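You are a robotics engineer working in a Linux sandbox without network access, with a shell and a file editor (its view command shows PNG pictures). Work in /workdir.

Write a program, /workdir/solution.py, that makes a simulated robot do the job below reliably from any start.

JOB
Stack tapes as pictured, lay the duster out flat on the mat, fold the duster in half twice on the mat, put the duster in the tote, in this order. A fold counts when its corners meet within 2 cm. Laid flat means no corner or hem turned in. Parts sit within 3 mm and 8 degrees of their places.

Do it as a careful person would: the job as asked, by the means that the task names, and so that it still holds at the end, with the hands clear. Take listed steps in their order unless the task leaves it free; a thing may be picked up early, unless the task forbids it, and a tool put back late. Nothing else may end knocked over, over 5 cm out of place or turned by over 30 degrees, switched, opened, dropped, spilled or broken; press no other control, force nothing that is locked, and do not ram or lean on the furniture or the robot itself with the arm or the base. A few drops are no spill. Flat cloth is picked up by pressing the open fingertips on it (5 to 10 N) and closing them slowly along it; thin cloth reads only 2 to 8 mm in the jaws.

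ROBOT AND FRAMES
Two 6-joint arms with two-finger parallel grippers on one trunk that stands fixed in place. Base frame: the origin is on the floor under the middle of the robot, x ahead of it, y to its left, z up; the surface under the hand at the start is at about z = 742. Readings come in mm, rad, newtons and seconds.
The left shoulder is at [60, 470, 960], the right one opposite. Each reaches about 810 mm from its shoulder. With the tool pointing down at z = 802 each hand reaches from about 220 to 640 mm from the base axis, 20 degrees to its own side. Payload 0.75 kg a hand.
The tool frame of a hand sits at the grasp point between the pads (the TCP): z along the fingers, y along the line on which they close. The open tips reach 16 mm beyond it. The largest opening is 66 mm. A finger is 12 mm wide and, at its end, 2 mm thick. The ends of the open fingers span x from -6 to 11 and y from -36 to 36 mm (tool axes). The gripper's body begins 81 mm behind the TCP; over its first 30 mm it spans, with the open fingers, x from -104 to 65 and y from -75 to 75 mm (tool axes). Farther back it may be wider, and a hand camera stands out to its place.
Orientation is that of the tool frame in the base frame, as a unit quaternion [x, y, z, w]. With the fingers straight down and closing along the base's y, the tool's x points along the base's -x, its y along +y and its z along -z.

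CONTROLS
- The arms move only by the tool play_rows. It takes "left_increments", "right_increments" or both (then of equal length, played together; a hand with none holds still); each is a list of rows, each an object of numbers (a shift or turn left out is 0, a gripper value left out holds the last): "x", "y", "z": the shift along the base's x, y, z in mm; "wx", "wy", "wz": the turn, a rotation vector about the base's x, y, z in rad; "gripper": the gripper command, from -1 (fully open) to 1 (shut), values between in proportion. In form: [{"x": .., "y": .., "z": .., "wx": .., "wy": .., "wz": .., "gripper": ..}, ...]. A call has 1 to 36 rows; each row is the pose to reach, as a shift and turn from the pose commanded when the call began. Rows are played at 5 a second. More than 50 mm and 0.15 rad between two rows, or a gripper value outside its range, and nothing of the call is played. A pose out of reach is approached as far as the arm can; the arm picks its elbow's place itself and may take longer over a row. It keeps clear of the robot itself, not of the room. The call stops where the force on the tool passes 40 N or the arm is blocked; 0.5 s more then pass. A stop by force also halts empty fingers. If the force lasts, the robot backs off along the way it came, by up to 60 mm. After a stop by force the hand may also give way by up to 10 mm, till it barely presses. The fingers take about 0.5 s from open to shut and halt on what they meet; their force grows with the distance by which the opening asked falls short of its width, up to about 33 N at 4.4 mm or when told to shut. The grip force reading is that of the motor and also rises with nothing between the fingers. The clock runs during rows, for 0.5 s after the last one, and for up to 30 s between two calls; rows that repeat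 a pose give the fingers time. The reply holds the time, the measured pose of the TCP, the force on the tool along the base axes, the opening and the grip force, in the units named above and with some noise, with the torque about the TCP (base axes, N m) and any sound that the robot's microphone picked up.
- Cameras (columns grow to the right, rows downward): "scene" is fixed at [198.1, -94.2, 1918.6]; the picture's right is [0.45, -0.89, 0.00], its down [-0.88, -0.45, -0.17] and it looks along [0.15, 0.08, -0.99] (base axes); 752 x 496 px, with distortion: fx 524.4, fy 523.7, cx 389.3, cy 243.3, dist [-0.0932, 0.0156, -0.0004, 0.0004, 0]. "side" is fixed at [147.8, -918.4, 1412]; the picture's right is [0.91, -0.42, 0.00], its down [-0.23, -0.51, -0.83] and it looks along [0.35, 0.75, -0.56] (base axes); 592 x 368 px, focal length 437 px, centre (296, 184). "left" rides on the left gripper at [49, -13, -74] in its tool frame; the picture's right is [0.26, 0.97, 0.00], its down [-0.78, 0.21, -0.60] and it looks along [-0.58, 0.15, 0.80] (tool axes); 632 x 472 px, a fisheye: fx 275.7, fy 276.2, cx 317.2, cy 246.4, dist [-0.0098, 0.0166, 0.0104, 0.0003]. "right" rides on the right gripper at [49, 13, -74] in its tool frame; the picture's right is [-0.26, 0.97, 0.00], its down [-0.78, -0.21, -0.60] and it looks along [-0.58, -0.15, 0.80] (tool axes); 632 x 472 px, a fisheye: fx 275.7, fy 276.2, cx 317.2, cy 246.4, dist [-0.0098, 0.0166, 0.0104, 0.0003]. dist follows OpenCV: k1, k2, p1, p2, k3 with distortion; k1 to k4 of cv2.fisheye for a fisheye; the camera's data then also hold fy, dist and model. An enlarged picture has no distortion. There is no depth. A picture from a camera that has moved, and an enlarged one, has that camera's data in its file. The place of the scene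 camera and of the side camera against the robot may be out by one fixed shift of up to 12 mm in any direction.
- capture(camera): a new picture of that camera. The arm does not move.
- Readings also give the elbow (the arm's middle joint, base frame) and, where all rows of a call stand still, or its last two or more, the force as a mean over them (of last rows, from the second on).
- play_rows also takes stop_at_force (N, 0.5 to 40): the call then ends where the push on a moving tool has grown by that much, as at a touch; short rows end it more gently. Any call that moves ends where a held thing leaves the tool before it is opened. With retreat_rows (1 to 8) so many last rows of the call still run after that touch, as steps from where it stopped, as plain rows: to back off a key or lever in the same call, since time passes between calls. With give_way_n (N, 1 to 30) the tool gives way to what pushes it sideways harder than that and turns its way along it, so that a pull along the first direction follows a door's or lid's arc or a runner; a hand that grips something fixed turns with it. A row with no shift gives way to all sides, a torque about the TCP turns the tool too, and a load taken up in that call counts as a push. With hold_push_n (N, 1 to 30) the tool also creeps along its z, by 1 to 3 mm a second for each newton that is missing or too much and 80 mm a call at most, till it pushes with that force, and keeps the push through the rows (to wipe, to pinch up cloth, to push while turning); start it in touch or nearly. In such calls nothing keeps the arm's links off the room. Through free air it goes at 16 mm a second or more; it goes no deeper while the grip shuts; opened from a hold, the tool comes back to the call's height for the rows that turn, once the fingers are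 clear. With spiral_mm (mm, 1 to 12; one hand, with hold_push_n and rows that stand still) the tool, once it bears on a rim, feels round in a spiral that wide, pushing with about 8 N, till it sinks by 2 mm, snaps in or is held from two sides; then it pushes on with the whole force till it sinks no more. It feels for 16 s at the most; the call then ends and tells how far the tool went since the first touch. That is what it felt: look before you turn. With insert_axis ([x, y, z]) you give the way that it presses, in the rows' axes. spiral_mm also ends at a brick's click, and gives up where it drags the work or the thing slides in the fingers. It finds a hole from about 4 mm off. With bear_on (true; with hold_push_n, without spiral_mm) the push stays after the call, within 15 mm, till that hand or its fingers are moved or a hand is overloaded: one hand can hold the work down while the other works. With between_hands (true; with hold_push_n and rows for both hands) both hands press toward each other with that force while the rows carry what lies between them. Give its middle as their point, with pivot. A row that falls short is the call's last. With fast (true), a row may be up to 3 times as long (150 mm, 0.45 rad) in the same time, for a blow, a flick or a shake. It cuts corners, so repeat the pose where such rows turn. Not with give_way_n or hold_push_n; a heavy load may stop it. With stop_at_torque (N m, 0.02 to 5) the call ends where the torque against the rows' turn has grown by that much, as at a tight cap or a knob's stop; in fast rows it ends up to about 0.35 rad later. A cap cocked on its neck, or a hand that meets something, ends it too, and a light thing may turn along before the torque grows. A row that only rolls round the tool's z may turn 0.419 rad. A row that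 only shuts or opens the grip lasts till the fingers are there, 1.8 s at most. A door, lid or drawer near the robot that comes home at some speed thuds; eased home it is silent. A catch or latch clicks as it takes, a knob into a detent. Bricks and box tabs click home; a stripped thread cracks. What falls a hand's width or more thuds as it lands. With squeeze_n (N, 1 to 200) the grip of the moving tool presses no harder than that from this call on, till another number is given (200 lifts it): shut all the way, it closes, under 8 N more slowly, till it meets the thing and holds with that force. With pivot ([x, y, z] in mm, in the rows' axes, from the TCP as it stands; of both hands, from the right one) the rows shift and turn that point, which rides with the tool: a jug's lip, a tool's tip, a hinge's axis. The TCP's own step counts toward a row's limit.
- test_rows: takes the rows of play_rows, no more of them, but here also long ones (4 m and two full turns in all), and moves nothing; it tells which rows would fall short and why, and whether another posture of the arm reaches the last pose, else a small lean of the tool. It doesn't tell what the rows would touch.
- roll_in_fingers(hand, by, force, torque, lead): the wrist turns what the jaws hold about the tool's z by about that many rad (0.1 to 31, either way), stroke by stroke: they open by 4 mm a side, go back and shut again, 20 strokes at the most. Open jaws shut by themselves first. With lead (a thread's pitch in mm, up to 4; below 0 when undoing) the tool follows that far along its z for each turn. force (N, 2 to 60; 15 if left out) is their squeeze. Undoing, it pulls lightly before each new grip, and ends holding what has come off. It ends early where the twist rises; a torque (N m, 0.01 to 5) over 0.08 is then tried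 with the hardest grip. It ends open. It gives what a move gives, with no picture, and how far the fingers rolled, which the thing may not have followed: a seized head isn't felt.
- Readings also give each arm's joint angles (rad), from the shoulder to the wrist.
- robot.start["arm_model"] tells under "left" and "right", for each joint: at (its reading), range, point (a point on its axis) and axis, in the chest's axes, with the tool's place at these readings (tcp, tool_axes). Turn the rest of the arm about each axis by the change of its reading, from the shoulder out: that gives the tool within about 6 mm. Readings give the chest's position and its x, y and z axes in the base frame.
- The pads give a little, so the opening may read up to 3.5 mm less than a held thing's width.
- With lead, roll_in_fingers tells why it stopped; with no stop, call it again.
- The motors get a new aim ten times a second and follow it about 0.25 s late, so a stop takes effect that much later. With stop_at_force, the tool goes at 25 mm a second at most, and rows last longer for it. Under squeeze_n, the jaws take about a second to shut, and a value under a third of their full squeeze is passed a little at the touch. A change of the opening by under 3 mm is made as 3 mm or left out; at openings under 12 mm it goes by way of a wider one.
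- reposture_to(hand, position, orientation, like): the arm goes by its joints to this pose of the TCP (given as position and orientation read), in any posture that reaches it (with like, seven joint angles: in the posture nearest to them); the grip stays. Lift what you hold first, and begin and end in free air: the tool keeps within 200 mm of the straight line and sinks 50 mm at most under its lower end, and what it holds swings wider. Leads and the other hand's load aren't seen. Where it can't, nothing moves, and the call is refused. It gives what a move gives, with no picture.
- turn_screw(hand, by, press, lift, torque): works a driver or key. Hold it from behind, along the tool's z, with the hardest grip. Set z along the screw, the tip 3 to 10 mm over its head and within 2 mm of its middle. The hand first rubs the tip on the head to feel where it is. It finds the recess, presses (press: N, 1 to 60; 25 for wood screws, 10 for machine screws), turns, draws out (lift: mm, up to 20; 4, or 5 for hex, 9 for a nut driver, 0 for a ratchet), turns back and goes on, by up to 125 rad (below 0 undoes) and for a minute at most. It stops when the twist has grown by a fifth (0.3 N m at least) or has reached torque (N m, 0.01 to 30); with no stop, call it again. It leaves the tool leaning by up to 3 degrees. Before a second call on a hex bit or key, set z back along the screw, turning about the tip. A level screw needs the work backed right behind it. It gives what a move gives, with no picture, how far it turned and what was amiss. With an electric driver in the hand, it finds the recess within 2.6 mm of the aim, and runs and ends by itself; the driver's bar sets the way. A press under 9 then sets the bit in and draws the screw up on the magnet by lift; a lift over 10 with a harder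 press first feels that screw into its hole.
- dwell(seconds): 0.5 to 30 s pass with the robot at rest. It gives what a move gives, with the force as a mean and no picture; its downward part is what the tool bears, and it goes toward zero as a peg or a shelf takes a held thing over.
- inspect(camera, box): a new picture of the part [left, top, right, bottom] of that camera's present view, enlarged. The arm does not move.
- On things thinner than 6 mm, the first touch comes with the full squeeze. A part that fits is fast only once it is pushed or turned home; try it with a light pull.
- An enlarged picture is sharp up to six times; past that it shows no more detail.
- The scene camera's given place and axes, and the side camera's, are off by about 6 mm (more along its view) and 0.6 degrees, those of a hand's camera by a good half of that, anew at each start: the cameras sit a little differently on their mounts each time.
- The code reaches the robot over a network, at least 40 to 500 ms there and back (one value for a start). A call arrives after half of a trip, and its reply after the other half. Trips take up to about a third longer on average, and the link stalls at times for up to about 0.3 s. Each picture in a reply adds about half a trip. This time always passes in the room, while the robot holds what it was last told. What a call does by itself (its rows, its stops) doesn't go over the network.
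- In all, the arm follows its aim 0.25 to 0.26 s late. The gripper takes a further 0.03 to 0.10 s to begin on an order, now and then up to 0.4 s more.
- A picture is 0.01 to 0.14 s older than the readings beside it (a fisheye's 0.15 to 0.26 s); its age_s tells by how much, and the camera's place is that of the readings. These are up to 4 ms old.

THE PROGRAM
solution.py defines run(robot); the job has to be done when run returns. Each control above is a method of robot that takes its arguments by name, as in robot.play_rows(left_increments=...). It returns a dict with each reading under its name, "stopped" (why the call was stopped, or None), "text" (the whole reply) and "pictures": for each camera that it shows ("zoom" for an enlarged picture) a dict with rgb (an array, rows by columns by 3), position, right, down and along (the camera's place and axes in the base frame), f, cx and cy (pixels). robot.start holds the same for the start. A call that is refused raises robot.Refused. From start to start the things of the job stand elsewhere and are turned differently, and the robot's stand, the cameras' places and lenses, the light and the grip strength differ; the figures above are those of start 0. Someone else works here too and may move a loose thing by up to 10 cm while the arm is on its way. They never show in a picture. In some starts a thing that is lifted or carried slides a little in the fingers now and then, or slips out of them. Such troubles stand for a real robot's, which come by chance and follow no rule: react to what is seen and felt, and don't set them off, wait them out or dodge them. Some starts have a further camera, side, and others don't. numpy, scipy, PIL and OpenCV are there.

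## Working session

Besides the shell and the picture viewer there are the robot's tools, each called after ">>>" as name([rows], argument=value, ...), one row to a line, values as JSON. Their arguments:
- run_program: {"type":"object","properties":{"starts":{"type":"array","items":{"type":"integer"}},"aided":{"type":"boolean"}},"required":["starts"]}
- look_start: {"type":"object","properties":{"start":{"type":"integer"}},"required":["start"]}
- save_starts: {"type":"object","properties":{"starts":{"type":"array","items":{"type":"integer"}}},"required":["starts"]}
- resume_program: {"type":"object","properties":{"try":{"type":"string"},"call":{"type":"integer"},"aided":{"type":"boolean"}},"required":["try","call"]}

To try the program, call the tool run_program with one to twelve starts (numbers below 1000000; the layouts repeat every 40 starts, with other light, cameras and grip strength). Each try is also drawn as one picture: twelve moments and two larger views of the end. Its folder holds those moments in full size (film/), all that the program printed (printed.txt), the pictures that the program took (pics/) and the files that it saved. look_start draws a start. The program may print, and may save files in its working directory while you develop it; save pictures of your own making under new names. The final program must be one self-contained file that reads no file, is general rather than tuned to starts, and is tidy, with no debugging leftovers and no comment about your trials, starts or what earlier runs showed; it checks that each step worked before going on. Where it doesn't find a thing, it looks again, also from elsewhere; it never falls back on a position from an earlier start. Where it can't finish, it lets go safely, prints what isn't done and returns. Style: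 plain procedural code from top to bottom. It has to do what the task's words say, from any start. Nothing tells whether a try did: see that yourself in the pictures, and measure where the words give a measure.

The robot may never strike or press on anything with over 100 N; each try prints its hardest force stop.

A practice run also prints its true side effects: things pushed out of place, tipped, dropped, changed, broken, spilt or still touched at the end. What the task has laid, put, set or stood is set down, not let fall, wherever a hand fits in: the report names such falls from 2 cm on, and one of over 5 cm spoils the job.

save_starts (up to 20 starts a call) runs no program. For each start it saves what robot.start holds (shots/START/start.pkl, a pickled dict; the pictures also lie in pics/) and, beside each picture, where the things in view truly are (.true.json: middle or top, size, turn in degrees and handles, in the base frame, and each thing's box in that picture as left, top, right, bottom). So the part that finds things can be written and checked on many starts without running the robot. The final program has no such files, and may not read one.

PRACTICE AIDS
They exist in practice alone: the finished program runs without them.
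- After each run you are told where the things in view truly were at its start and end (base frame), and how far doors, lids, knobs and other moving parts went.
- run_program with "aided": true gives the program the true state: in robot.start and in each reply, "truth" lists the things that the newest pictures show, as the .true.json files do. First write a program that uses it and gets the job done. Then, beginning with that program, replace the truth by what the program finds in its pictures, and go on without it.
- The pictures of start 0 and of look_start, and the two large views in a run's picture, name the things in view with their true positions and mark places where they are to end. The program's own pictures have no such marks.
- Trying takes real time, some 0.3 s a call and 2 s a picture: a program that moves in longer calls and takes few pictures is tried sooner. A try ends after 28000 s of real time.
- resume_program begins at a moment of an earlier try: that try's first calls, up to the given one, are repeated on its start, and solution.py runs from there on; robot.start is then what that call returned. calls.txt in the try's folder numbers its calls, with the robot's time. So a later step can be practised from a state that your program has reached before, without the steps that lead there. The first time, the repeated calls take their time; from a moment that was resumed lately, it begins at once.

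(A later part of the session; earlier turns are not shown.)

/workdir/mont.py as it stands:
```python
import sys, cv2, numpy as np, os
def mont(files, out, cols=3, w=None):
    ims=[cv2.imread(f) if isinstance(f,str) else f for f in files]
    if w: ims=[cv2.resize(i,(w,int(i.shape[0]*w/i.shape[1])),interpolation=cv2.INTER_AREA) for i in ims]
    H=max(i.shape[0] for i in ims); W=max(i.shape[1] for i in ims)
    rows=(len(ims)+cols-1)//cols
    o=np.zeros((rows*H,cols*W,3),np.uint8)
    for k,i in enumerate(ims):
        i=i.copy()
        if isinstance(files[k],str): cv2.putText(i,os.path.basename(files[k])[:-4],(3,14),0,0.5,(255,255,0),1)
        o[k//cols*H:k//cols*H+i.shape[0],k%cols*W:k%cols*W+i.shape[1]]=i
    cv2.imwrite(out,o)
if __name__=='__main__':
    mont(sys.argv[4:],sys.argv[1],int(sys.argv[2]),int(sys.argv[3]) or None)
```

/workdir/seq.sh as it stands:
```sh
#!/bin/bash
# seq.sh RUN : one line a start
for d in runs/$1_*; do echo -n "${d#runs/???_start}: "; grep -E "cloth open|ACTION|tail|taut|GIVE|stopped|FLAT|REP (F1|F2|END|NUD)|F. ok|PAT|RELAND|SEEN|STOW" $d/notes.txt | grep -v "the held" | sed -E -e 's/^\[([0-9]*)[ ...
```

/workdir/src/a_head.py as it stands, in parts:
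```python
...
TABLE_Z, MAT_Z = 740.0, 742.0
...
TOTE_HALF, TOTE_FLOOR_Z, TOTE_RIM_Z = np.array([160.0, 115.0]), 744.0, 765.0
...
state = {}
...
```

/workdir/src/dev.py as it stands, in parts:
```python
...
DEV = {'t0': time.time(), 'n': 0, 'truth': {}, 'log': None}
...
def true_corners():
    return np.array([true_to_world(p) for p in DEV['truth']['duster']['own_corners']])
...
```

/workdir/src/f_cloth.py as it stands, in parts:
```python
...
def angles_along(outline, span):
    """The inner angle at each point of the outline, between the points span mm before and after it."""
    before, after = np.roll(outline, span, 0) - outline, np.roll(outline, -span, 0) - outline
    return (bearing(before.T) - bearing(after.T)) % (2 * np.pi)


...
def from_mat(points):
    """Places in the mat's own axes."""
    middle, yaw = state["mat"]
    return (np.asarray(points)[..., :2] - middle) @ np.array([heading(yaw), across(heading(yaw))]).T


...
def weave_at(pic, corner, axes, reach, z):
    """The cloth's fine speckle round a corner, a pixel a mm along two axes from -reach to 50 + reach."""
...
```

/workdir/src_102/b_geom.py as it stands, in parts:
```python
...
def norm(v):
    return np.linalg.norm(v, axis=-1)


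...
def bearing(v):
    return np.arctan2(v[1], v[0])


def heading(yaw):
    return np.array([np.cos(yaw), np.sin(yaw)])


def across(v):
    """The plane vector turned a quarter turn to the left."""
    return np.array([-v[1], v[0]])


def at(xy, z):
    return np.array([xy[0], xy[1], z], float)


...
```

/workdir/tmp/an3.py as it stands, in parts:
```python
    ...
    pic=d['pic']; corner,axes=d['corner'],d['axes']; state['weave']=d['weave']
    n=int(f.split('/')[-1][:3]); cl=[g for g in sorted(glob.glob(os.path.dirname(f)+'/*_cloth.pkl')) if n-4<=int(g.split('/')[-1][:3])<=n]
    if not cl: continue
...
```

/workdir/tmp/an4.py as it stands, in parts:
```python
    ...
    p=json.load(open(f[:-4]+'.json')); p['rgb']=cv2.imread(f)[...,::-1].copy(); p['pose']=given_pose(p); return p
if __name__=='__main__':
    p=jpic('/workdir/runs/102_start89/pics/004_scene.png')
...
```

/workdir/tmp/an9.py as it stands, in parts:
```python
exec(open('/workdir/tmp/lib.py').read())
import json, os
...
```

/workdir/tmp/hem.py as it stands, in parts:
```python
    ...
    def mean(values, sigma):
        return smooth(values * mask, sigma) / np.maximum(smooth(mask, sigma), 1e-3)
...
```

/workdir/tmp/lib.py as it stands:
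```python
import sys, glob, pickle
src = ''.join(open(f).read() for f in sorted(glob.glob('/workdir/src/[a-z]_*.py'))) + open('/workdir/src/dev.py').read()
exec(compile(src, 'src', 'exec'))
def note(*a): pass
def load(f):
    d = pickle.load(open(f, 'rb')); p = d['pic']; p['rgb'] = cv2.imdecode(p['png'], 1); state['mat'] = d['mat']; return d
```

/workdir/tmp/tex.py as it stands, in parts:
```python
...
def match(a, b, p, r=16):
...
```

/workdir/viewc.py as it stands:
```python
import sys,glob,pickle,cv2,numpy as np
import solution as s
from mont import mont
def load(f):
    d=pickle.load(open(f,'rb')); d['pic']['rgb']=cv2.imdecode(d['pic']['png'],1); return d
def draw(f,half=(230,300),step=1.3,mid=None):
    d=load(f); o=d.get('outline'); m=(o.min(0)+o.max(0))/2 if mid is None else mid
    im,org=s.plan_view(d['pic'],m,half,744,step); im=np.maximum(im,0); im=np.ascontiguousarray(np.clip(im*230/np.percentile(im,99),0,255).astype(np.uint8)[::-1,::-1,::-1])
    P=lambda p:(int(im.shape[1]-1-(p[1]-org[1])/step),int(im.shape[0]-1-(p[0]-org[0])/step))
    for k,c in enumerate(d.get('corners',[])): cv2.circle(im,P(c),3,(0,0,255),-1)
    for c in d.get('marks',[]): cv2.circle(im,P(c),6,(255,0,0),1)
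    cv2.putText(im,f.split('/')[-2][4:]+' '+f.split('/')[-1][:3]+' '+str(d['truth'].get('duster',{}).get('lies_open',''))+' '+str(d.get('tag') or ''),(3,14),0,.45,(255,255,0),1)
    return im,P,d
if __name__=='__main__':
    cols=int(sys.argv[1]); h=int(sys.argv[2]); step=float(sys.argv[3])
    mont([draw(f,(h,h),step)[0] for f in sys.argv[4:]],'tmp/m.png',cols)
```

```bash
cd /workdir && python3 - <<'E'
import pickle,glob
f=sorted(glob.glob('runs/104_start161/*_state.pkl'))[-1]
st,tr,n=pickle.load(open(f,'rb'))
for k,v in tr.items(): print(k,str(v)[:900])
E
./seq.sh 104 | cut -c1-420; ls runs/104_start161 | grep -v pkl
```

```text
black tape roll {'name': 'black tape roll', 'centre': [354.0, -403.0, 753.0], 'size': [58.0, 58.0, 19.0], 'yaw': -39.0, 'tilt': 0, 'foot_top_z': [744.0, 763.0]}
red tape roll {'name': 'red tape roll', 'centre': [353.0, -402.0, 772.0], 'size': [58.0, 58.0, 19.0], 'yaw': 86.0, 'tilt': 0, 'foot_top_z': [763.0, 782.0]}
green tape roll {'name': 'green tape roll', 'centre': [354.0, -403.0, 791.0], 'size': [58.0, 58.0, 19.0], 'yaw': -96.0, 'tilt': 0, 'foot_top_z': [782.0, 801.0]}
yellow tape roll {'name': 'yellow tape roll', 'centre': [354.0, -403.0, 810.0], 'size': [58.0, 58.0, 19.0], 'yaw': 117.0, 'tilt': 0, 'foot_top_z': [801.0, 820.0]}
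duster {'name': 'duster', 'centre': [513.0, -405.0, 749.0], 'corners': [[437.0, -328.0, 749.0], [443.0, -485.0, 745.0], [596.0, -479.0, 746.0], [589.0, -323.0, 749.0]], 'top_z': 768.0, 'own_corners': [[443.0, -485.0, 745.0], [444.0, -482.0, 748.0], [444.0, -485.0, 750.0], [441.0, -478.0, 756.0]], 'lies_open': 0.25}
mat {'name': 'mat', 'top': [468.0, -68.0, 742.0], 'size': [380.0, 360.0], 'yaw': -90.0}
tote {'name': 'tote', 'top': [513.0, -403.0, 744.0], 'size': [220.0, 220.0], 'yaw': -90.0}
tote_box {'name': 'tote', 'centre': [468.0, -403.0, 782.0], 'size': [230.0, 320.0, 85.0], 'yaw': -90.0, 'tilt': 0, 'foot_top_z': [740.0, 825.0]}
wire hank {'name': 'wire hank', 'centre': [433.0, -924.0, 753.0], 'size': [65.0, 46.0, 26.0], 'yaw': 90.0, 'tilt': 0, 'foot_top_z': [740.0, 766.0]}
tote leaflet {'name': 'tote leaflet', 'centre': [857.0, -124.0, 873.0], 'size': [420.0, 193.0, 265.0], 'yaw': -84.0, 'tilt': 0, 'foot_top_z': [740.0, 1005.0]}
120: .24@163 .24@165 open .40@182 t353 S357T .37@209 hem S241T .59@239 hem GU .58@262 hem S236F 1.00@287 FLAT:451 .50@327 F1:6,15 {17 [17.  2.  2.]} {2 [3. 2. 4.]} .25@374 F2:17 SEEN no top F.F .25@379 .25@381 open .42@396 t367 S351T .53@427 hem S252F .99@458 p11 1.00@475 FLAT:446 .50@513 F1:3,8 {6 [9. 7. 6.]} {7 [2. 5. 7.]} .25@561 F2:11 {13 [10. 10.  5.]} .25@566 .24@594 END:25 STOW True False 
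161: .25@192 .25@194 open .40@211 t379 S315T .68@238 hem S263F 1.00@264 FLAT:447 .50@304 F1:10,6 {6 [7. 3. 3.]} {8 [7. 2. 8.]} .25@351 F2:11 {12 [15.  4.  3.]} .25@356 .24@386 END:20 {23 False} .24@399 NUD:13 {11 False} STOW True True 
162: .23@203 .23@205 open .45@222 t374 S339T .46@250 hem S294F .88@286 hem GU .92@309 hem S233F .99@335 p14 .99@352 p12 .99@368 hem S227F .98@395 p14 .99@412 FLAT:444 .49@450 F1:4,18 {5 [9. 5. 5.]} {2 [6. 4. 5.]} .25@497 F2:20 {20 [21.  3.  2.]} .26@511 NUD:23 {27 [ 2.  2. 25.]} F.F .26@516 .26@518 open .35@533 t355 S363T .44@563 hem S326T .49@594 open .42@612 t422 S349T .69@641 hem S230F .98@667 
163: <r the force on> .24@178 .24@180 open .50@197 t418 S373T .69@223 hem GU .71@246 hem GU .71@270 hem GU .71@293 open .54@310 t435 S385T .70@337 hem GU .72@359 hem S253F .96@385 respread 1.00@414 FLAT:438 .50@453 F1:4,14 {14 [10. 11.  3.]} SEEN no top F.F .50@459 .50@461 open GU .51@478 hem S249F 1.01@508 FLAT:443 .51@549 F1:6,9 {15 [ 5. 14.  4.]} SEEN no top F.F .51@555 .51@557 open .40@572 t385 S356T .46@600 hem 
164: <r the force on> .26@148 .26@150 open .35@168 t384 GU .32@192 t381 S342T .43@220 open GU .44@238 hem S247T .56@266 hem S262F .96@295 respread .97@323 p9 .98@339 FLAT:424 .50@377 F1:12,23 {14 [15. 10. 10.]} {4 [14. 12. 13.]} .25@423 F2:13 {27 [ 5. 23.  5.]} F.F .25@428 .25@430 open .27@450 t262 .28@455 open .60@471 t434 S372T .59@498 hem S255F .92@528 respread 1.00@555 FLAT:441 .50@593 F1:6,6 {4 [7. 8. 7.]} {6 [ 
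165: .25@135 .25@137 open .44@155 t385 S293T .97@183 respread 1.00@228 FLAT:441 .50@267 F1:14,14 {3 [3. 2. 2.]} {5 [ 5.  9. 11.]} .26@313 F2:163 SEEN no top F.F .26@318 .26@320 open .26@335 t375 GU .38@356 t354 S326T .57@385 hem S258F .97@414 p12 .97@426 p8 .97@443 FLAT:432 .49@484 F1:18,7 {13 [14.  3.  2.]} {17 [15. 14. 17.]} GU .50@522 {13 False} {13 False} .24@569 F2:159 {14 [10.  8.  9.]} .24@574 .23@605 END:102 
166: .26@195 .26@197 open .38@215 t371 S352T .39@244 hem GU .40@266 open GU .40@284 open .36@300 t393 S387T .49@328 hem GU .50@350 hem S272F .70@384 open .27@400 t375 S376T .44@430 hem S244F .92@457 respread .92@484 hem S251F .97@512 p13 .99@528 FLAT:439 RELAND RELAND RELAND .49@579 F1:11,21 {14 [11.  1.  4.]} {20 [17. 14. 17.]} .27@627 F2:34 {17 [18. 11. 11.]} .27@632 .23@663 END:30 {29 False} .23@680 NUD:40 {34 Fal
167: .26@167 .26@169 open .59@184 t411 S364T .64@212 hem S233F .99@241 FLAT:441 .50@300 F1:9,15 {19 [17.  3.  3.]} {13 [ 9.  4. 11.]} .26@348 F2:12 {22 [ 7. 18.  4.]} F.F .26@353 .26@355 open .24@374 t232 .25@379 open .28@394 t396 S393T .43@424 open .42@441 t404 S342T .58@468 hem GU .57@492 hem S228F .97@520 p8 .97@533 p8 .97@549 p9 .97@563 p8 <l the force on> .97@578 hem S235F .95@606 p9 .96@623 respread .97@650 FLA
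168: <r the force on> .25@166 .25@168 open .41@188 t374 S392T .47@219 hem S448F .38@272 open .37@287 t377 S362T .61@314 hem S255F .98@341 FLAT:440 .50@379 F1:11,9 {8 [9. 5. 6.]} {13 [ 3.  4. 10.]} GU .50@394 {7 False} {13 False} GU .50@408 {5 False} {13 False} GU .48@445 F.F .48@448 .48@450 open GU .48@466 open .40@484 t325 GU .43@503 t338 S300T .77@533 hem S230F .92@560 hem S227F .94@585 
171: .25@178 .25@180 open .45@198 t369 S360T .54@227 hem S258F .99@253 FLAT:446 RELAND RELAND RELAND .50@304 F1:4,12 {11 [7. 5. 3.]} {11 [ 5.  7. 11.]} .25@352 F2:184 SEEN no top F.F .25@357 .25@359 open .41@375 t337 S327T .41@404 hem S232F .96@433 hem S247T .97@460 p26 .97@477 p15 .97@493 p13 .97@508 p14 .97@523 hem S230F .96@549 hem S257F .99@576 FLAT:446 .50@614 F1:7,14 {15 [14.  8.  7.]} {10 [5. 5. 9.]} .25@660 F
175: .25@165 .25@167 open .41@184 t388 S342T .35@212 hem S262T .37@242 hem S256T .68@273 hem S249F .99@301 respread 1.00@328 FLAT:448 .50@367 F1:12,9 {6 [7. 2. 3.]} {4 [ 7.  6. 10.]} .25@414 F2:18 {15 [ 5.  6. 10.]} .25@419 .23@449 END:22 {23 False} STOW True False .23@454 GU .14@474 .14@476 open .35@494 t262 .38@499 open .44@514 t408 S325T .70@543 hem S255F .99@571 FLAT:440 .50@610 F1:15,18 {7 [7. 6. 4.]} {7 [ 8. 10
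177: .24@188 .24@190 open .41@207 t396 S373T .60@236 hem GU .60@258 hem GU .60@281 hem S223F .82@308 open .43@326 t419 S378T .59@353 hem GU .59@373 hem S213F .68@401 open .35@419 t412 S394T .40@449 open .30@464 t407 .33@469 t398 S377T .55@496 hem S227F .83@523 hem S218F .77@550 hem S241T .97@578 respread GU .97@584 FLAT:444 RELAND RELAND RELAND .50@634 F1:21,21 {6 [7. 5. 3.]} SEEN no top F.F .50@640 .50@642 
calls.txt
film
film.png
notes.txt
pics
printed.txt
solution.py
```

```bash
cd /workdir && for s in 163 120 164 167 175; do echo $s; grep -E "top corner" runs/104_start$s/notes.txt | sed -E 's/ [0-9]+s [0-9]+r//' | cut -c1-100; done; cat v.py
```

```text
163
[455] top corner near score 0.49 fine 0.67 [123.1 151.5] box [123.4 147.1]
[456] top corner near score 0.22 fine 0.29 [-142.4  -15. ] box [-152.1  -18. ]
[551] top corner near score 0.38 fine 0.31 [123.5 171.8] box [122.8 174.9]
[552] top corner near score 0.27 fine 0.46 [-144.1    5. ] box [-152.1   10. ]
120
[329] top corner near score 0.47 fine 0.09 [-162.4   35.8] box [-166.6   40.6]
[330] top corner near score 0.59 fine 0.78 [  96.6 -134.9] box [  97.5 -131.9]
[376] top corner far score 0.28 fine 0.19 [ -9.  -61.4] box [-12.  -67.8]
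[515] top corner near score 0.73 fine 0.58 [-156.8    8. ] box [-160.3    9.9]
[516] top corner near score 0.53 fine 0.78 [ 105.5 -148.6] box [ 110.2 -150.5]
[563] top corner far score 0.60 fine 0.40 [-26.1 -81.4] box [-21.  -88.3]
[596] top corner far score 0.75 fine 0.52 [ -43.3 -405.1] box [ -43.  -421.1]
164
[379] top corner near score 0.44 fine 0.28 [-162.1    6.5] box [-170.9    4. ]
[380] top corner near score 0.69 fine 0.65 [ 102.7 -168. ] box [ 100.9 -172.8]
[425] top corner far score 0.35 fine 0.45 [ -30.9 -103.7] box [ -32.8 -121.1]
[595] top corner near score 0.64 fine 0.43 [-161.3   -4.7] box [-164.    -8.8]
[596] top corner near score 0.68 fine 0.59 [  98.8 -177.6] box [ 101.4 -184.3]
[643] top corner far score 0.21 fine 0.19 [-22.1 -79.2] box [ -14.6 -108. ]
167
[302] top corner near score 0.42 fine 0.19 [-167.8   -1.6] box [-167.1    6. ]
[303] top corner near score 0.57 fine 0.70 [  99.  -170.6] box [  94.  -176.9]
[350] top corner far score 0.79 fine 0.41 [-30.3 -88.1] box [ -25.5 -109. ]
[690] top corner near score 0.33 fine 0.42 [-143.5    8.6] box [-144.2   11.3]
[691] top corner near score 0.39 fine 0.37 [ 121.4 -145.7] box [ 123.8 -149.5]
[737] top corner far score 0.20 fine 0.15 [ 40.6 -72.8] box [  5.9 -87.2]
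175
[369] top corner near score 0.67 fine 0.64 [-166.8   -6.5] box [-175.9   -8.1]
[370] top corner near score 0.80 fine 0.79 [  96.4 -177.3] box [  95.3 -179. ]
[416] top corner far score 0.71 fine 0.82 [-29.8 -83.8] box [-29.1 -93.8]
[451] top corner far score 0.74 fine 0.61 [ -31.8 -404.7] box [ -39.9 -419.3]
[612] top corner near score 0.66 fine 0.48 [-170.    -4.1] box [-174.8    1.3]
[613] top corner near score 0.72 fine 0.74 [  82.6 -182.5] box [  84.8 -183. ]
[660] top corner far score 0.43 fine 0.27 [-60.4 -77. ] box [-46.7 -81.2]
[676] top corner far score 0.70 fine 0.49 [-50.1 -85. ] box [-47.6 -89.7]
[711] top corner far score 0.58 fine 0.33 [ -48.8 -402.4] box [ -54.2 -419.8]
[724] top corner far score 0.66 fine 0.33 [ -44.6 -413.8] box [ -54.4 -426.2]
import sys,glob,cv2,numpy as np
from viewc import load,draw
from mont import mont
# v.py COLS SIZE files : cloth plan views and raw pictures in one montage
size=int(sys.argv[2]); ims=[]
for f in sys.argv[3:]:
    if f.endswith('_cloth.pkl'): im=draw(f,(215,215),430/size)[0]
    elif f.endswith('.png'): im=cv2.imread(f)
    else:
        d=load(f); im=d['pic']['rgb'][:,:,::-1].astype(np.float32); im=np.ascontiguousarray(np.clip(im*235/np.percentile(im,99.5),0,255).astype(np.uint8))
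        cv2.putText(im,f.split('/')[-2][:3]+' '+f.split('/')[-1][:-4],(3,24),0,.8,(255,255,0),2)
    k=size/max(im.shape[:2]); ims.append(cv2.resize(im,None,fx=k,fy=k,interpolation=cv2.INTER_AREA))
mont(ims,'tmp/m.png',int(sys.argv[1]))
```

```bash
cd /workdir && R=runs/104_start; python3 v.py 4 400 ${R}163/456_p_top.pkl ${R}163/552_p_top.pkl ${R}120/376_p_top.pkl ${R}164/425_p_top.pkl ${R}164/643_p_top.pkl ${R}167/350_p_top.pkl ${R}175/660_p_top.pkl ${R}175/711_p_top.pkl ${R}120/596_p_top.pkl ${R}161/$(ls ${R}161 | grep p_top | tail -2 | head -1) ${R}166/$(ls ${R}166 | grep p_top | tail -3 | head -1) ${R}165/$(ls ${R}165 | grep p_top | tail -3 | head -1)
```

```text
(no output)
```

View /workdir/tmp/m.png

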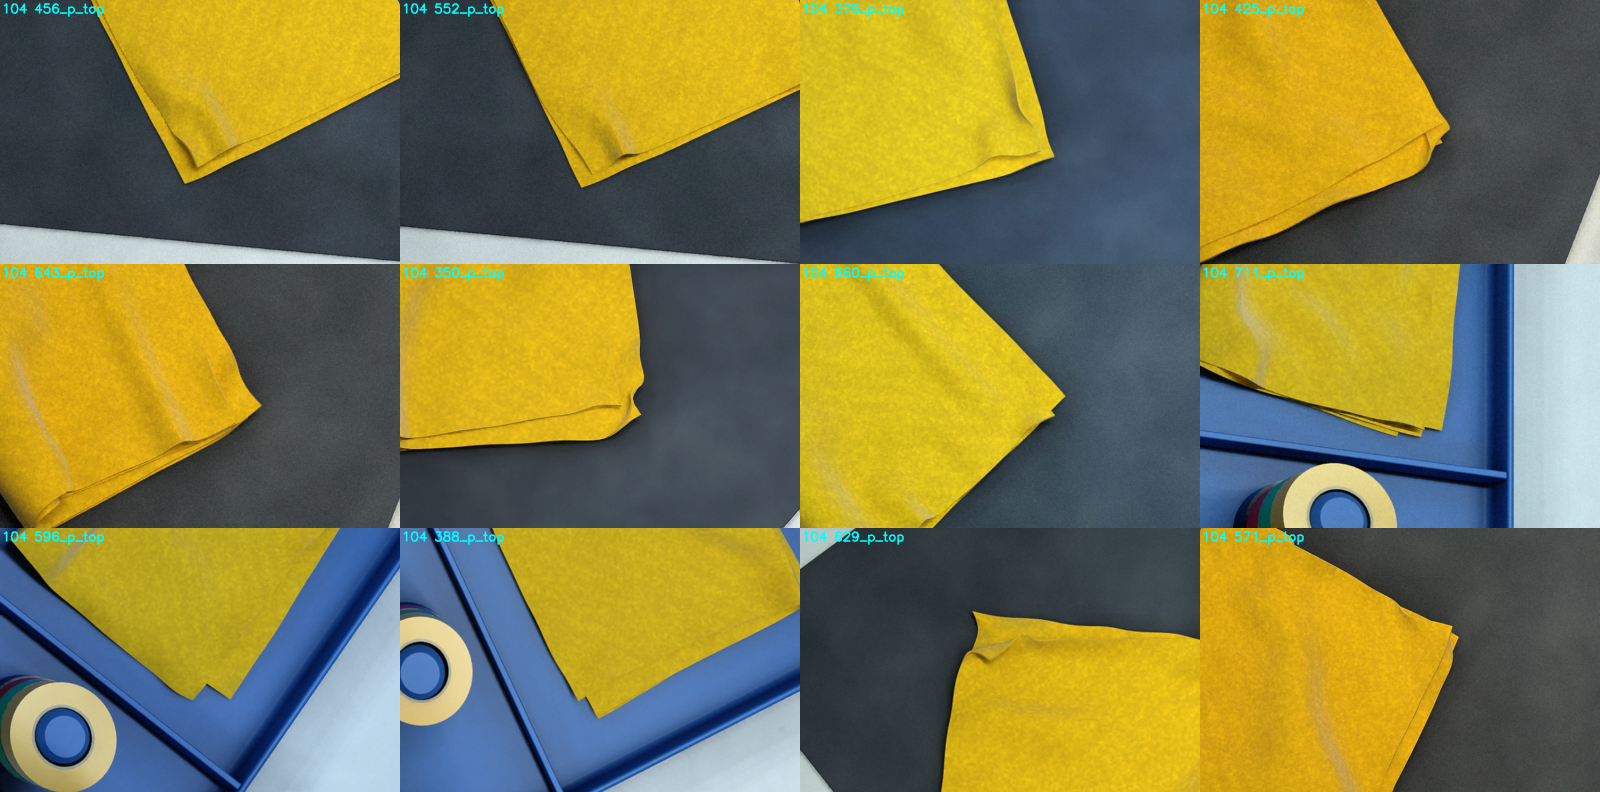

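```bash
cd /workdir && ls runs/*/*_p_top.pkl | cut -d/ -f2 | cut -c1-3 | uniq -c; for r in 094 102 103; do ./seq.sh $r | grep -oE "F.F \.(4[7-9]|5[0-2])@[0-9]+ .{0,110}" | cut -c1-130; done | head -20; grep -E "folded\?|REP NUD|NUDGE" runs/104_start120/notes.txt runs/104_start162/notes.txt | tail -8 | cut -c1-190; nproc
```

```text
      1 023
      1 056
      1 057
    106 067
      2 072
      2 073
      3 074
      3 075
      4 076
      4 078
      4 079
      1 080
     71 081
      1 082
      1 083
      1 084
     22 094
     24 102
     35 103
     71 104
F.F .48@518 .48@520 
F.F .50@360 .50@362 open .36@380 t334 .38@385 t326 S343T .61@416 hem S248F 1.00@446 p12 1.00@460 FLAT:442 .51@499 F1:14,13
F.F .50@383 .50@385 open .47@402 t313 S299T .66@430 hem GU .66@452 hem S447F .36@504 
F.F .49@353 .49@355 open .39@371 t313 S314T .54@402 hem S238F .99@433 p8 .97@448 FLAT:441 .48@489 F1:12,21 {6 [6. 1. 2.]} 
F.F .49@544 .49@546 
F.F .49@557 .49@559 
F.F .49@539 .49@541 
runs/104_start120/notes.txt:[514 910s 1590r] folded? open 0.499 sides [314.5 158.4 319.2 157.2] stray 2.7 at [[-160.0, 10.0], [110.0, -151.0], [189.0, -13.0], [-86.0, 149.0]]
runs/104_start120/notes.txt:[563 977s 1726r] folded? open 0.246 sides [151.8 166.  157.1 157.6] stray 8.7 at [[-142.0, 3.0], [-21.0, -88.0], [76.0, 46.0], [-54.0, 134.0]]
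runs/104_start120/notes.txt:[596 1028s 1854r] folded? open 0.238 sides [137.8 174.9 154.1 158.2] stray 15.7 at [[-41.0, -283.0], [-43.0, -421.0], [132.0, -413.0], [115.0, -260.0]]
runs/104_start162/notes.txt:[451 822s 1258r] folded? open 0.494 sides [312.  156.8 318.2 157.1] stray 5.2 at [[-182.0, -22.0], [82.0, -189.0], [168.0, -57.0], [-101.0, 113.0]]
runs/104_start162/notes.txt:[499 888s 1406r] folded? open 0.252 sides [161.3 155.3 158.  159. ] stray 1.8 at [[-189.0, -15.0], [-55.0, -105.0], [31.0, 25.0], [-98.0, 115.0]]
runs/104_start162/notes.txt:[499 888s 1406r] NUDGE [12.9 -5.4]
runs/104_start162/notes.txt:[512 909s 1437r] REP NUD (  6   1  2) ( 12 -16 12) (  8  -3  7) z1 0 all 23 at [ -57. -101.]
runs/104_start162/notes.txt:[513 909s 1438r] folded? open 0.259 sides [169.  161.8 156.5 159.7] stray 10.5 at [[-180.0, -21.0], [-39.0, -115.0], [40.0, 26.0], [-91.0, 111.0]]
2grep: runs/102_start89/notes.txt: No such file or directory
```

```bash
cd /workdir && cat > tmp/top1.py <<'E'
exec(open('/workdir/tmp/lib.py').read())
import re, os, ast
def samples():
    out=[]
    for f in sorted(glob.glob('/workdir/runs/10[234]_*/*_p_top.pkl')+glob.glob('/workdir/runs/094_*/*_p_top.pkl')):
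        d=load(f); n=int(os.path.basename(f).split('_')[0]); dr=os.path.dirname(f)
        if 'duster' not in d['truth'] or 'hem' not in d: continue
        flat=None
        for l in open(dr+'/notes.txt'):
            m=re.match(r'\[(\d+) .*?\] FLAT (\[\[.*\]\])',l)
            if m and int(m[1])<n: flat=np.array(ast.literal_eval(m[2]))
        DEV['truth']=d['truth']; c=true_corners(); o=np.argsort(flat[:,0])
        ids=o[:2] if d['hem']=='near' else o[2:]
        if d['hem']=='near':
            top=min(ids,key=lambda i:norm(c[i,:2]-d['corner'])); low=min(o[2:],key=lambda i:norm(c[i,:2]-d['corner'])); grp=[top,low]
        else:
            top=max(ids,key=lambda i:c[i,2]+norm(c[i,:2]-d['corner'])/4); low=[i for i in ids if i!=top][0]; grp=[top,low,*o[:2]]
        cl=[g for g in sorted(glob.glob(dr+'/*_cloth.pkl')) if int(os.path.basename(g).split('_')[0])<n][-1]
        d['outline']=pickle.load(open(cl,'rb'))['outline']
        d['z']=MAT_Z+5 if d['hem']=='near' else (MAT_Z+9 if from_mat(d['corner'])[1]>-260 else TOTE_FLOOR_Z+9)
        d['true']=c[grp]; d['name']=dr[-12:].replace('/runs/','').replace('start','')+'/%d'%n
        out.append(d)
    return out
def rigid(view,w):
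    return cv2.matchTemplate(view[10:,10:],w[10:,10:],cv2.TM_CCORR_NORMED)
def parts(size,starts,pool):
    def f(view,w):
        n=view.shape[0]-50+1; s=0
        for a,b in starts:
            m=cv2.matchTemplate(view[a:,b:],w[a:a+size,b:b+size],cv2.TM_CCORR_NORMED)[:n,:n]
            s=s+cv2.dilate(m,np.ones((pool,pool),np.uint8))
        return s/len(starts)
    return f
if __name__=='__main__':
    S=samples(); print(len(S))
    g3=[(a,b) for a in (5,19,33) for b in (5,19,33)]; g2=[(a,b) for a in (6,28) for b in (6,28)]
    M=dict(rigid=rigid,p22_3=parts(22,g2,3),p17_3=parts(17,g3,3),p22_2=parts(22,g2,2),p17_2=parts(17,g3,2),p17_5=parts(17,g3,5))
    res={k:[] for k in M}
    for d in S:
        best={k:(0,) for k in M}; null={k:0 for k in M}
        for angle in np.radians(np.arange(-15,16,3)):
            turned=d['axes']@np.array([heading(angle),across(heading(angle))]); view=weave_at(d['pic'],d['corner'],turned,36,d['z'])
            for w in d['weave'][d['hem']]+[w.T.copy() for w in d['weave'][d['hem']]]:
                for k,f in M.items():
                    s=f(view,w); r,c=np.unravel_index(s.argmax(),s.shape)
                    if s.max()>best[k][0]: best[k]=(s.max(),d['corner']+np.array([r-36,c-36])@turned)
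                    null[k]=max(null[k],f(view,w[::-1,::-1].copy()).max())
        for k in M: res[k].append((best[k][0],norm(best[k][1]-d['true'][0,:2]),null[k]))
    for k in M:
        r=np.array(res[k]); thr=np.percentile(r[:,2],98)
        print(k,'null med %.2f 98%% %.2f max %.2f'%(np.median(r[:,2]),thr,r[:,2].max()),'found',((r[:,0]>thr)&(r[:,1]<14)).sum(),'wrong',((r[:,0]>thr)&(r[:,1]>=14)).sum(),'right but low',((r[:,0]<=thr)&(r[:,1]<14)).sum(),'none',((r[:,0]<=thr)&(r[:,1]>=14)).sum(),'err med %.1f'%np.median(r[:,1]))
    pickle.dump((res,[d['name'] for d in S]),open('/workdir/tmp/top1.pkl','wb'))
E
time python3 tmp/top1.py
```

```text
152
rigid null med 0.21 98% 0.26 max 0.32 found 127 wrong 13 right but low 1 none 11 err med 4.8
p22_3 null med 0.23 98% 0.27 max 0.28 found 126 wrong 15 right but low 2 none 9 err med 5.1
p17_3 null med 0.25 98% 0.29 max 0.31 found 127 wrong 13 right but low 1 none 11 err med 4.9
p22_2 null med 0.21 98% 0.26 max 0.26 found 129 wrong 12 right but low 2 none 9 err med 4.3
p17_2 null med 0.23 98% 0.28 max 0.30 found 129 wrong 11 right but low 2 none 10 err med 4.2
p17_5 null med 0.27 98% 0.31 max 0.31 found 127 wrong 14 right but low 1 none 10 err med 5.8
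real	0m46.228s
user	0m46.143s
sys	0m0.220s
```

```bash
cd /workdir && python3 - <<'E'
import pickle,numpy as np
res,names=pickle.load(open('tmp/top1.pkl','rb'))
for i,n in enumerate(names):
    a,b,c=res['rigid'][i],res['p17_2'][i],res['p17_3'][i]
    if a[0]<0.36 or a[1]>12 or b[1]>12: print(n,'rigid %.2f %3.0f'%a[:2],' p17_2 %.2f %3.0f'%b[:2],' p17_3 %.2f %3.0f'%c[:2])
E
```

```text
/094_42/344 rigid 0.39  13  p17_2 0.55  12  p17_3 0.56  13
/094_42/377 rigid 0.22 138  p17_2 0.24 119  p17_3 0.25 120
/094_50/364 rigid 0.21 132  p17_2 0.26 132  p17_3 0.27 133
/094_54/371 rigid 0.20 133  p17_2 0.24 127  p17_3 0.26 128
/094_56/410 rigid 0.18 185  p17_2 0.22 162  p17_3 0.24 136
/102_83/586 rigid 0.66  14  p17_2 0.79  13  p17_3 0.80  14
/102_84/435 rigid 0.23 124  p17_2 0.24 154  p17_3 0.27 125
/102_85/315 rigid 0.34  19  p17_2 0.42  16  p17_3 0.52  18
103_123/334 rigid 0.44  22  p17_2 0.51  20  p17_3 0.51  21
103_124/559 rigid 0.18  16  p17_2 0.23  31  p17_3 0.25  31
103_127/378 rigid 0.40  22  p17_2 0.41  22  p17_3 0.43  22
103_127/554 rigid 0.45  17  p17_2 0.51  15  p17_3 0.53  17
103_129/399 rigid 0.32  23  p17_2 0.43  23  p17_3 0.46  23
103_130/359 rigid 0.32   8  p17_2 0.34   8  p17_3 0.37   7
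103_133/563 rigid 0.71  19  p17_2 0.68  18  p17_3 0.68  19
103_137/536 rigid 0.30   4  p17_2 0.41   3  p17_3 0.56   4
104_120/329 rigid 0.47  12  p17_2 0.48  11  p17_3 0.55  12
104_120/376 rigid 0.28  10  p17_2 0.31   9  p17_3 0.36   9
104_120/596 rigid 0.75  27  p17_2 0.72  26  p17_3 0.73  27
104_163/455 rigid 0.49  14  p17_2 0.52  14  p17_3 0.56  13
104_163/456 rigid 0.22   9  p17_2 0.31   9  p17_3 0.35   9
104_163/552 rigid 0.27   1  p17_2 0.34   1  p17_3 0.38   1
104_164/379 rigid 0.44  23  p17_2 0.50  23  p17_3 0.56  23
104_164/425 rigid 0.35   6  p17_2 0.42   6  p17_3 0.48   5
104_164/643 rigid 0.21  17  p17_2 0.25   6  p17_3 0.28   6
104_165/315 rigid 0.20 152  p17_2 0.23 158  p17_3 0.27 130
104_166/629 rigid 0.35  30  p17_2 0.35  30  p17_3 0.39  30
104_166/665 rigid 0.52  28  p17_2 0.58  28  p17_3 0.59  29
104_166/682 rigid 0.29  38  p17_2 0.24  37  p17_3 0.27  37
104_167/302 rigid 0.42  12  p17_2 0.52  12  p17_3 0.57  12
104_167/690 rigid 0.33  11  p17_2 0.45  10  p17_3 0.50  12
104_167/737 rigid 0.20  54  p17_2 0.23   4  p17_3 0.25  50
104_171/354 rigid 0.21 178  p17_2 0.25 158  p17_3 0.27 158
104_171/616 rigid 0.43  14  p17_2 0.53  13  p17_3 0.54  15
104_171/662 rigid 0.22 171  p17_2 0.24 148  p17_3 0.25 148
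104_177/636 rigid 0.45  16  p17_2 0.66  15  p17_3 0.69  16
104_177/637 rigid 0.28   9  p17_2 0.31   9  p17_3 0.33   9
```

```bash
cd /workdir && cat > tmp/top2.py <<'E'
exec(open('/workdir/tmp/top1.py').read().split("if __name__")[0])
S=samples(); g3=[(a,b) for a in (5,19,33) for b in (5,19,33)]; f=parts(17,g3,3); out=[]
for d in S:
    best=(0,)
    for angle in np.radians(np.arange(-15,16,3)):
        turned=d['axes']@np.array([heading(angle),across(heading(angle))]); view=weave_at(d['pic'],d['corner'],turned,36,d['z'])
        for w in d['weave'][d['hem']]+[w.T.copy() for w in d['weave'][d['hem']]]:
            s=f(view,w); r,c=np.unravel_index(s.argmax(),s.shape)
            if s.max()>best[0]: best=(s.max(),r,c,turned,view,w)
    sc,r,c,turned,view,w=best
    if sc<0.32: continue
    place=d['corner']+np.array([r-36,c-36])@turned
    t20=cv2.matchTemplate(view[r:r+28,c:c+28],w[4:24,4:24],cv2.TM_CCORR_NORMED).max()
    t12=cv2.matchTemplate(view[r:r+18,c:c+18],w[3:15,3:15],cv2.TM_CCORR_NORMED).max()
    t=d['true']; k=0
    if d['hem']=='far' and abs(t[0,2]-t[1,2])<4: k=int(norm(t[1,:2]-place)<norm(t[0,:2]-place))
    e=turned@(t[k,:2]-place); d.update(place=place,t20=t20,t12=t12,sc=sc,e=e,zt=t[k,2]-t[:,2].min(),turned=turned); out.append(d)
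pickle.dump([{k:v for k,v in d.items() if k not in('pic','weave')} for d in out],open('/workdir/tmp/top2.pkl','wb'))
for d in sorted(out,key=lambda d:d['t20']):
    if d['t20']<0.5 or norm(d['e'])>8: print(d['name'],d['hem'][0],'sc %.2f t20 %.2f t12 %.2f'%(d['sc'],d['t20'],d['t12']),d['e'].round(),'z %.0f'%d['zt'])
E
python3 tmp/top2.py
```

```text
104_120/329 n sc 0.55 t20 0.09 t12 0.16 [7. 9.] z 2
104_166/582 n sc 0.54 t20 0.13 t12 0.24 [3. 4.] z 20
104_166/665 f sc 0.59 t20 0.17 t12 0.34 [21. 20.] z 20
103_129/399 f sc 0.46 t20 0.17 t12 0.36 [-1. 23.] z 16
104_165/486 n sc 0.54 t20 0.17 t12 0.40 [1. 7.] z 5
104_171/616 n sc 0.54 t20 0.19 t12 0.15 [12.  8.] z 0
104_120/376 f sc 0.36 t20 0.19 t12 0.09 [1. 9.] z 17
103_123/334 f sc 0.51 t20 0.19 t12 0.28 [20.  3.] z 13
103_130/359 f sc 0.37 t20 0.20 t12 0.46 [ 7. -3.] z 9
103_124/350 n sc 0.50 t20 0.20 t12 0.55 [8. 4.] z 0
104_167/302 n sc 0.57 t20 0.20 t12 0.28 [9. 7.] z 6
103_127/554 n sc 0.53 t20 0.21 t12 0.30 [11. 13.] z 13
/102_84/388 n sc 0.71 t20 0.22 t12 0.39 [6. 7.] z 19
104_165/487 n sc 0.55 t20 0.22 t12 0.36 [10.  6.] z 12
/102_85/315 n sc 0.52 t20 0.23 t12 0.33 [15. 10.] z 2
104_166/629 f sc 0.39 t20 0.24 t12 0.38 [24. 19.] z 17
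103_127/378 f sc 0.43 t20 0.26 t12 0.24 [ 6. 21.] z 13
/094_42/344 f sc 0.56 t20 0.26 t12 0.25 [ 2. 13.] z 18
104_175/660 f sc 0.54 t20 0.27 t12 0.24 [1. 1.] z 12
104_165/523 n sc 0.59 t20 0.27 t12 0.33 [-2.  8.] z 6
104_164/379 n sc 0.56 t20 0.28 t12 0.61 [17. 16.] z 0
103_133/394 f sc 0.57 t20 0.28 t12 0.47 [8. 2.] z 11
103_122/380 n sc 0.69 t20 0.29 t12 0.20 [5. 4.] z 12
104_163/456 n sc 0.35 t20 0.29 t12 0.34 [ 8. -4.] z 10
104_177/637 n sc 0.33 t20 0.29 t12 0.23 [ 9. -0.] z 0
/094_54/335 f sc 0.79 t20 0.30 t12 0.28 [4. 1.] z 11
104_163/551 n sc 0.56 t20 0.31 t12 0.47 [7. 3.] z 3
104_175/711 f sc 0.67 t20 0.33 t12 0.13 [ 3. -1.] z 8
104_162/452 n sc 0.71 t20 0.33 t12 0.26 [12.  2.] z 0
/094_56/374 f sc 0.65 t20 0.33 t12 0.09 [7. 3.] z 12
104_165/571 f sc 0.61 t20 0.33 t12 0.31 [11. -1.] z 15
104_175/724 f sc 0.69 t20 0.33 t12 0.19 [ 3. -2.] z 7
103_126/541 n sc 0.71 t20 0.34 t12 -0.06 [-2.  3.] z 3
103_137/536 n sc 0.56 t20 0.34 t12 0.34 [ 4. -1.] z 6
/102_86/428 n sc 0.68 t20 0.36 t12 0.43 [9. 6.] z 0
103_130/314 n sc 0.68 t20 0.37 t12 0.46 [2. 4.] z 7
104_171/307 n sc 0.70 t20 0.37 t12 0.35 [ 1. -1.] z 0
104_162/499 f sc 0.61 t20 0.38 t12 0.24 [4. 3.] z 5
/102_81/479 n sc 0.51 t20 0.39 t12 0.51 [-1. -0.] z 2
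104_165/270 n sc 0.69 t20 0.40 t12 0.48 [ 0. -0.] z 1
104_166/581 n sc 0.69 t20 0.40 t12 0.37 [ 5. -1.] z 0
104_165/524 n sc 0.62 t20 0.40 t12 0.34 [-2.  7.] z 2
104_167/691 n sc 0.54 t20 0.41 t12 0.37 [ 0. 12.] z 13
104_167/350 f sc 0.81 t20 0.41 t12 0.41 [2. 1.] z 10
104_165/269 n sc 0.73 t20 0.41 t12 0.32 [8. 2.] z 8
104_177/636 n sc 0.69 t20 0.41 t12 0.33 [10. 12.] z 14
104_163/552 n sc 0.38 t20 0.42 t12 0.57 [1. 1.] z 2
104_175/676 f sc 0.70 t20 0.42 t12 0.23 [ 1. -2.] z 7
/094_46/390 f sc 0.62 t20 0.43 t12 0.47 [6. 0.] z 5
103_124/491 n sc 0.71 t20 0.45 t12 0.39 [ 7. -1.] z 18
104_120/563 f sc 0.70 t20 0.45 t12 0.70 [1. 3.] z 5
104_164/425 f sc 0.48 t20 0.45 t12 0.49 [ 3. -4.] z 8
103_137/535 n sc 0.79 t20 0.47 t12 0.44 [9. 4.] z 0
104_164/595 n sc 0.67 t20 0.48 t12 0.21 [1. 1.] z 6
104_175/612 n sc 0.75 t20 0.48 t12 0.23 [1. 5.] z 17
/094_42/297 n sc 0.73 t20 0.48 t12 0.60 [-1.  1.] z 3
103_133/611 f sc 0.75 t20 0.49 t12 0.44 [5. 1.] z 3
/102_83/539 n sc 0.64 t20 0.49 t12 0.37 [-1.  5.] z 2
104_167/690 n sc 0.50 t20 0.49 t12 0.42 [10.  7.] z 26
/102_88/396 n sc 0.63 t20 0.50 t12 0.75 [-0.  2.] z 5
103_133/515 n sc 0.78 t20 0.50 t12 0.51 [6. 6.] z 7
/094_57/290 n sc 0.71 t20 0.53 t12 0.45 [10.  4.] z 2
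104_165/607 f sc 0.64 t20 0.58 t12 0.76 [ 9. -2.] z 7
/102_85/316 n sc 0.65 t20 0.60 t12 0.43 [11.  3.] z 4
104_163/455 n sc 0.56 t20 0.72 t12 0.75 [12.  3.] z 3
```

```bash
cd /workdir && cat > tmp/top3.py <<'E'
exec(open('/workdir/tmp/lib.py').read())
S=pickle.load(open('/workdir/tmp/top2.pkl','rb'))
def top_old(d): return at(d['place'],0) if d['t20']>0.3 else at(d['place']+3*d['axes'].sum(0),13)
def top_new(d):
    curl=np.clip((0.55-d['t20'])/0.35,0,1); return at(d['place']+9*curl**2*d['axes'].sum(0),14*curl)
def ext_old(d):
    o=d['outline']; t=bearing(-d['axes'].sum(0)); return [at(o[(o@heading(t+a)).argmax()],0) for a in (-0.4,0.4)]
def ext_new(d,lim=2.2):
    o=d['outline']; t=bearing(-d['axes'].sum(0)); ang=angles_along(o,5)
    sharp=(ang<lim)&(ang<=np.roll(ang,1))&(ang<=np.roll(ang,-1))&(norm(o-d['corner'])<45)
    return [at(p,0) for p in [o[(o@heading(t)).argmax()],*o[sharp]]]
def spread_(p): p=np.array(p); return norm(p[:,None]-p).max()
for hem in ('far','near'):
    rows=[]
    for d in S:
        if d['hem']!=hem: continue
        state['mat']=d['mat']; t=d['true']; true=spread_(t)
        below=[at(t[1] if hem=='near' else t[np.argmin(t[:2,2])],0)] if from_mat(d['corner'])[1]>-260 else []
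        rows.append((d['name'],true,spread_(t[:,:2]),spread_([top_old(d)]+ext_old(d)+below),spread_([top_new(d)]+ext_old(d)+below),spread_([top_new(d)]+ext_new(d)+below),len(ext_new(d)),len(below)))
    r=np.array([x[1:6] for x in rows]); ok=r[:,0]<60
    print(hem,len(r),'rms',[round(float(np.sqrt(np.mean((r[ok,k]-r[ok,0])**2))),1) for k in (2,3,4)],'bias',[round(float(np.median(r[ok,k]-r[ok,0])),1) for k in (2,3,4)])
    for x in sorted(rows,key=lambda x:x[1]):
        if hem=='far' or max(x[1],x[5])>17: print(x[0],'true %.0f 2d %.0f | %.0f %.0f %.0f'%x[1:6],x[6:])
E
python3 tmp/top3.py
```

```text
far 41 rms [6.0, 5.7, 5.1] bias [0.1, 0.1, -1.1]
104_120/563 true 11 2d 10 | 13 13 10 (2, 1)
104_161/353 true 11 2d 9 | 12 12 12 (2, 1)
104_167/350 true 12 2d 11 | 22 22 13 (2, 1)
104_164/425 true 13 2d 11 | 26 26 10 (2, 1)
103_133/394 true 13 2d 10 | 15 13 12 (2, 1)
104_161/401 true 13 2d 8 | 10 10 10 (2, 0)
/094_54/335 true 14 2d 13 | 16 17 17 (2, 1)
/102_83/621 true 14 2d 14 | 8 8 7 (2, 0)
/094_56/374 true 14 2d 11 | 15 15 13 (1, 1)
103_133/598 true 14 2d 14 | 11 11 10 (2, 0)
103_123/560 true 15 2d 14 | 17 17 15 (1, 1)
103_133/611 true 15 2d 15 | 6 6 6 (2, 0)
104_175/660 true 16 2d 14 | 21 22 22 (2, 1)
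/102_83/586 true 17 2d 17 | 16 16 16 (2, 1)
104_120/376 true 17 2d 10 | 16 19 19 (2, 1)
103_130/359 true 17 2d 17 | 20 24 24 (2, 1)
104_175/416 true 18 2d 18 | 18 18 17 (2, 1)
/094_46/390 true 19 2d 18 | 19 19 17 (3, 1)
103_127/378 true 19 2d 16 | 16 14 13 (1, 1)
104_175/676 true 20 2d 18 | 20 20 19 (1, 1)
104_162/499 true 20 2d 20 | 19 21 21 (2, 1)
104_161/388 true 20 2d 18 | 23 23 22 (2, 0)
/094_46/426 true 21 2d 21 | 18 18 18 (3, 0)
/094_42/344 true 21 2d 12 | 16 15 15 (2, 1)
103_123/546 true 21 2d 20 | 25 25 25 (1, 1)
103_129/399 true 21 2d 16 | 24 25 23 (1, 1)
104_175/451 true 22 2d 22 | 23 23 21 (3, 0)
103_133/563 true 22 2d 22 | 21 21 21 (2, 1)
104_162/513 true 23 2d 20 | 30 30 9 (1, 1)
104_175/711 true 25 2d 25 | 17 21 20 (2, 0)
104_120/596 true 25 2d 25 | 25 25 22 (3, 0)
103_123/334 true 26 2d 26 | 19 19 18 (1, 1)
/094_50/331 true 26 2d 25 | 26 26 26 (1, 1)
104_166/665 true 30 2d 28 | 14 17 29 (3, 0)
103_123/577 true 32 2d 31 | 31 31 30 (1, 1)
104_175/724 true 33 2d 33 | 33 33 33 (2, 0)
104_166/629 true 34 2d 33 | 16 18 17 (2, 1)
104_165/620 true 102 2d 102 | 16 16 16 (2, 0)
104_165/607 true 102 2d 102 | 21 21 20 (2, 0)
104_165/571 true 159 2d 159 | 14 15 10 (1, 1)
/102_85/363 true 178 2d 177 | 20 20 20 (3, 1)
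near 99 rms [5.2, 5.0, 4.8] bias [0.9, 1.2, -0.4]
104_165/486 true 7 2d 5 | 14 19 19 (2, 1)
104_164/380 true 12 2d 12 | 17 17 17 (2, 1)
104_163/456 true 14 2d 10 | 18 18 18 (2, 1)
104_165/270 true 14 2d 14 | 18 18 17 (2, 1)
104_171/616 true 14 2d 14 | 15 17 17 (1, 1)
104_120/329 true 15 2d 15 | 16 22 22 (2, 1)
104_167/302 true 15 2d 14 | 17 20 20 (2, 1)
/102_84/389 true 16 2d 14 | 18 18 17 (2, 1)
103_130/313 true 17 2d 12 | 10 10 10 (2, 1)
103_127/554 true 17 2d 11 | 19 18 18 (2, 1)
103_124/350 true 17 2d 13 | 20 20 19 (2, 1)
104_165/487 true 18 2d 13 | 22 22 22 (2, 1)
104_162/452 true 18 2d 18 | 6 15 15 (1, 1)
104_175/612 true 18 2d 7 | 7 7 7 (2, 1)
104_177/637 true 21 2d 14 | 32 32 14 (1, 1)
103_124/491 true 21 2d 10 | 5 7 7 (2, 1)
104_166/582 true 21 2d 6 | 20 21 17 (2, 1)
104_177/636 true 21 2d 16 | 6 8 8 (2, 1)
104_164/379 true 23 2d 20 | 14 12 12 (1, 1)
/102_84/388 true 24 2d 15 | 18 22 22 (2, 1)
104_167/690 true 29 2d 12 | 17 17 16 (1, 1)
/102_85/315 true 29 2d 29 | 20 26 26 (1, 1)
/102_81/479 true 34 2d 34 | 34 33 33 (2, 1)
```

```bash
cd /workdir && R=runs/104_start; ls ${R}165 | grep -E "p_(low|held|behind|left|right)" | tr '\n' ' '; grep -E "REP (F1|F2|held [0-9]|low from)" runs/102_start85/notes.txt | cut -c1-150; ls runs/102_start85 | grep -E "p_(low|held|behind|left|right)" | tr '\n' ' '; python3 v.py 4 400 $(ls ${R}165/*p_low.pkl) $(ls runs/102_start85/*p_low.pkl) $(ls ${R}161/*p_low.pkl) $(ls ${R}120/*p_low.pkl) $(ls ${R}164/*p_low.pkl) $(ls ${R}175/*p_low.pkl) $(ls ${R}171/*p_low.pkl)
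```

```text
256_p_left.pkl 257_p_right.pkl 293_p_held.pkl 295_p_behind.pkl 300_p_left.pkl 301_p_right.pkl 307_p_low.pkl 473_p_left.pkl 474_p_right.pkl 512_p_held.pkl 514_p_behind.pkl 549_p_held.pkl 551_p_behind.pkl 556_p_left.pkl 557_p_right.pkl 563_p_low.pkl [314 519s 1571r] REP F1 2-1 [ 6. -5.] z [11. 15.] 3-4 [ 22. -19.] z [0. 2.] pairs 9 29
[353 563s 1859r] REP low from tip [[9, 21, -15], [16, 13, -10], [-115, -108, -13], [0, 15, -3]] span 133 [2.5, 0.9]
[362 577s 1887r] REP F2 (  7  -7  9) (-131 -119  2) (  8 -15 12) z1 7 all 178 at [-36. -91.]
302_p_left.pkl 303_p_right.pkl 341_p_held.pkl 343_p_behind.pkl 348_p_left.pkl 349_p_right.pkl 355_p_low.pkl 
```

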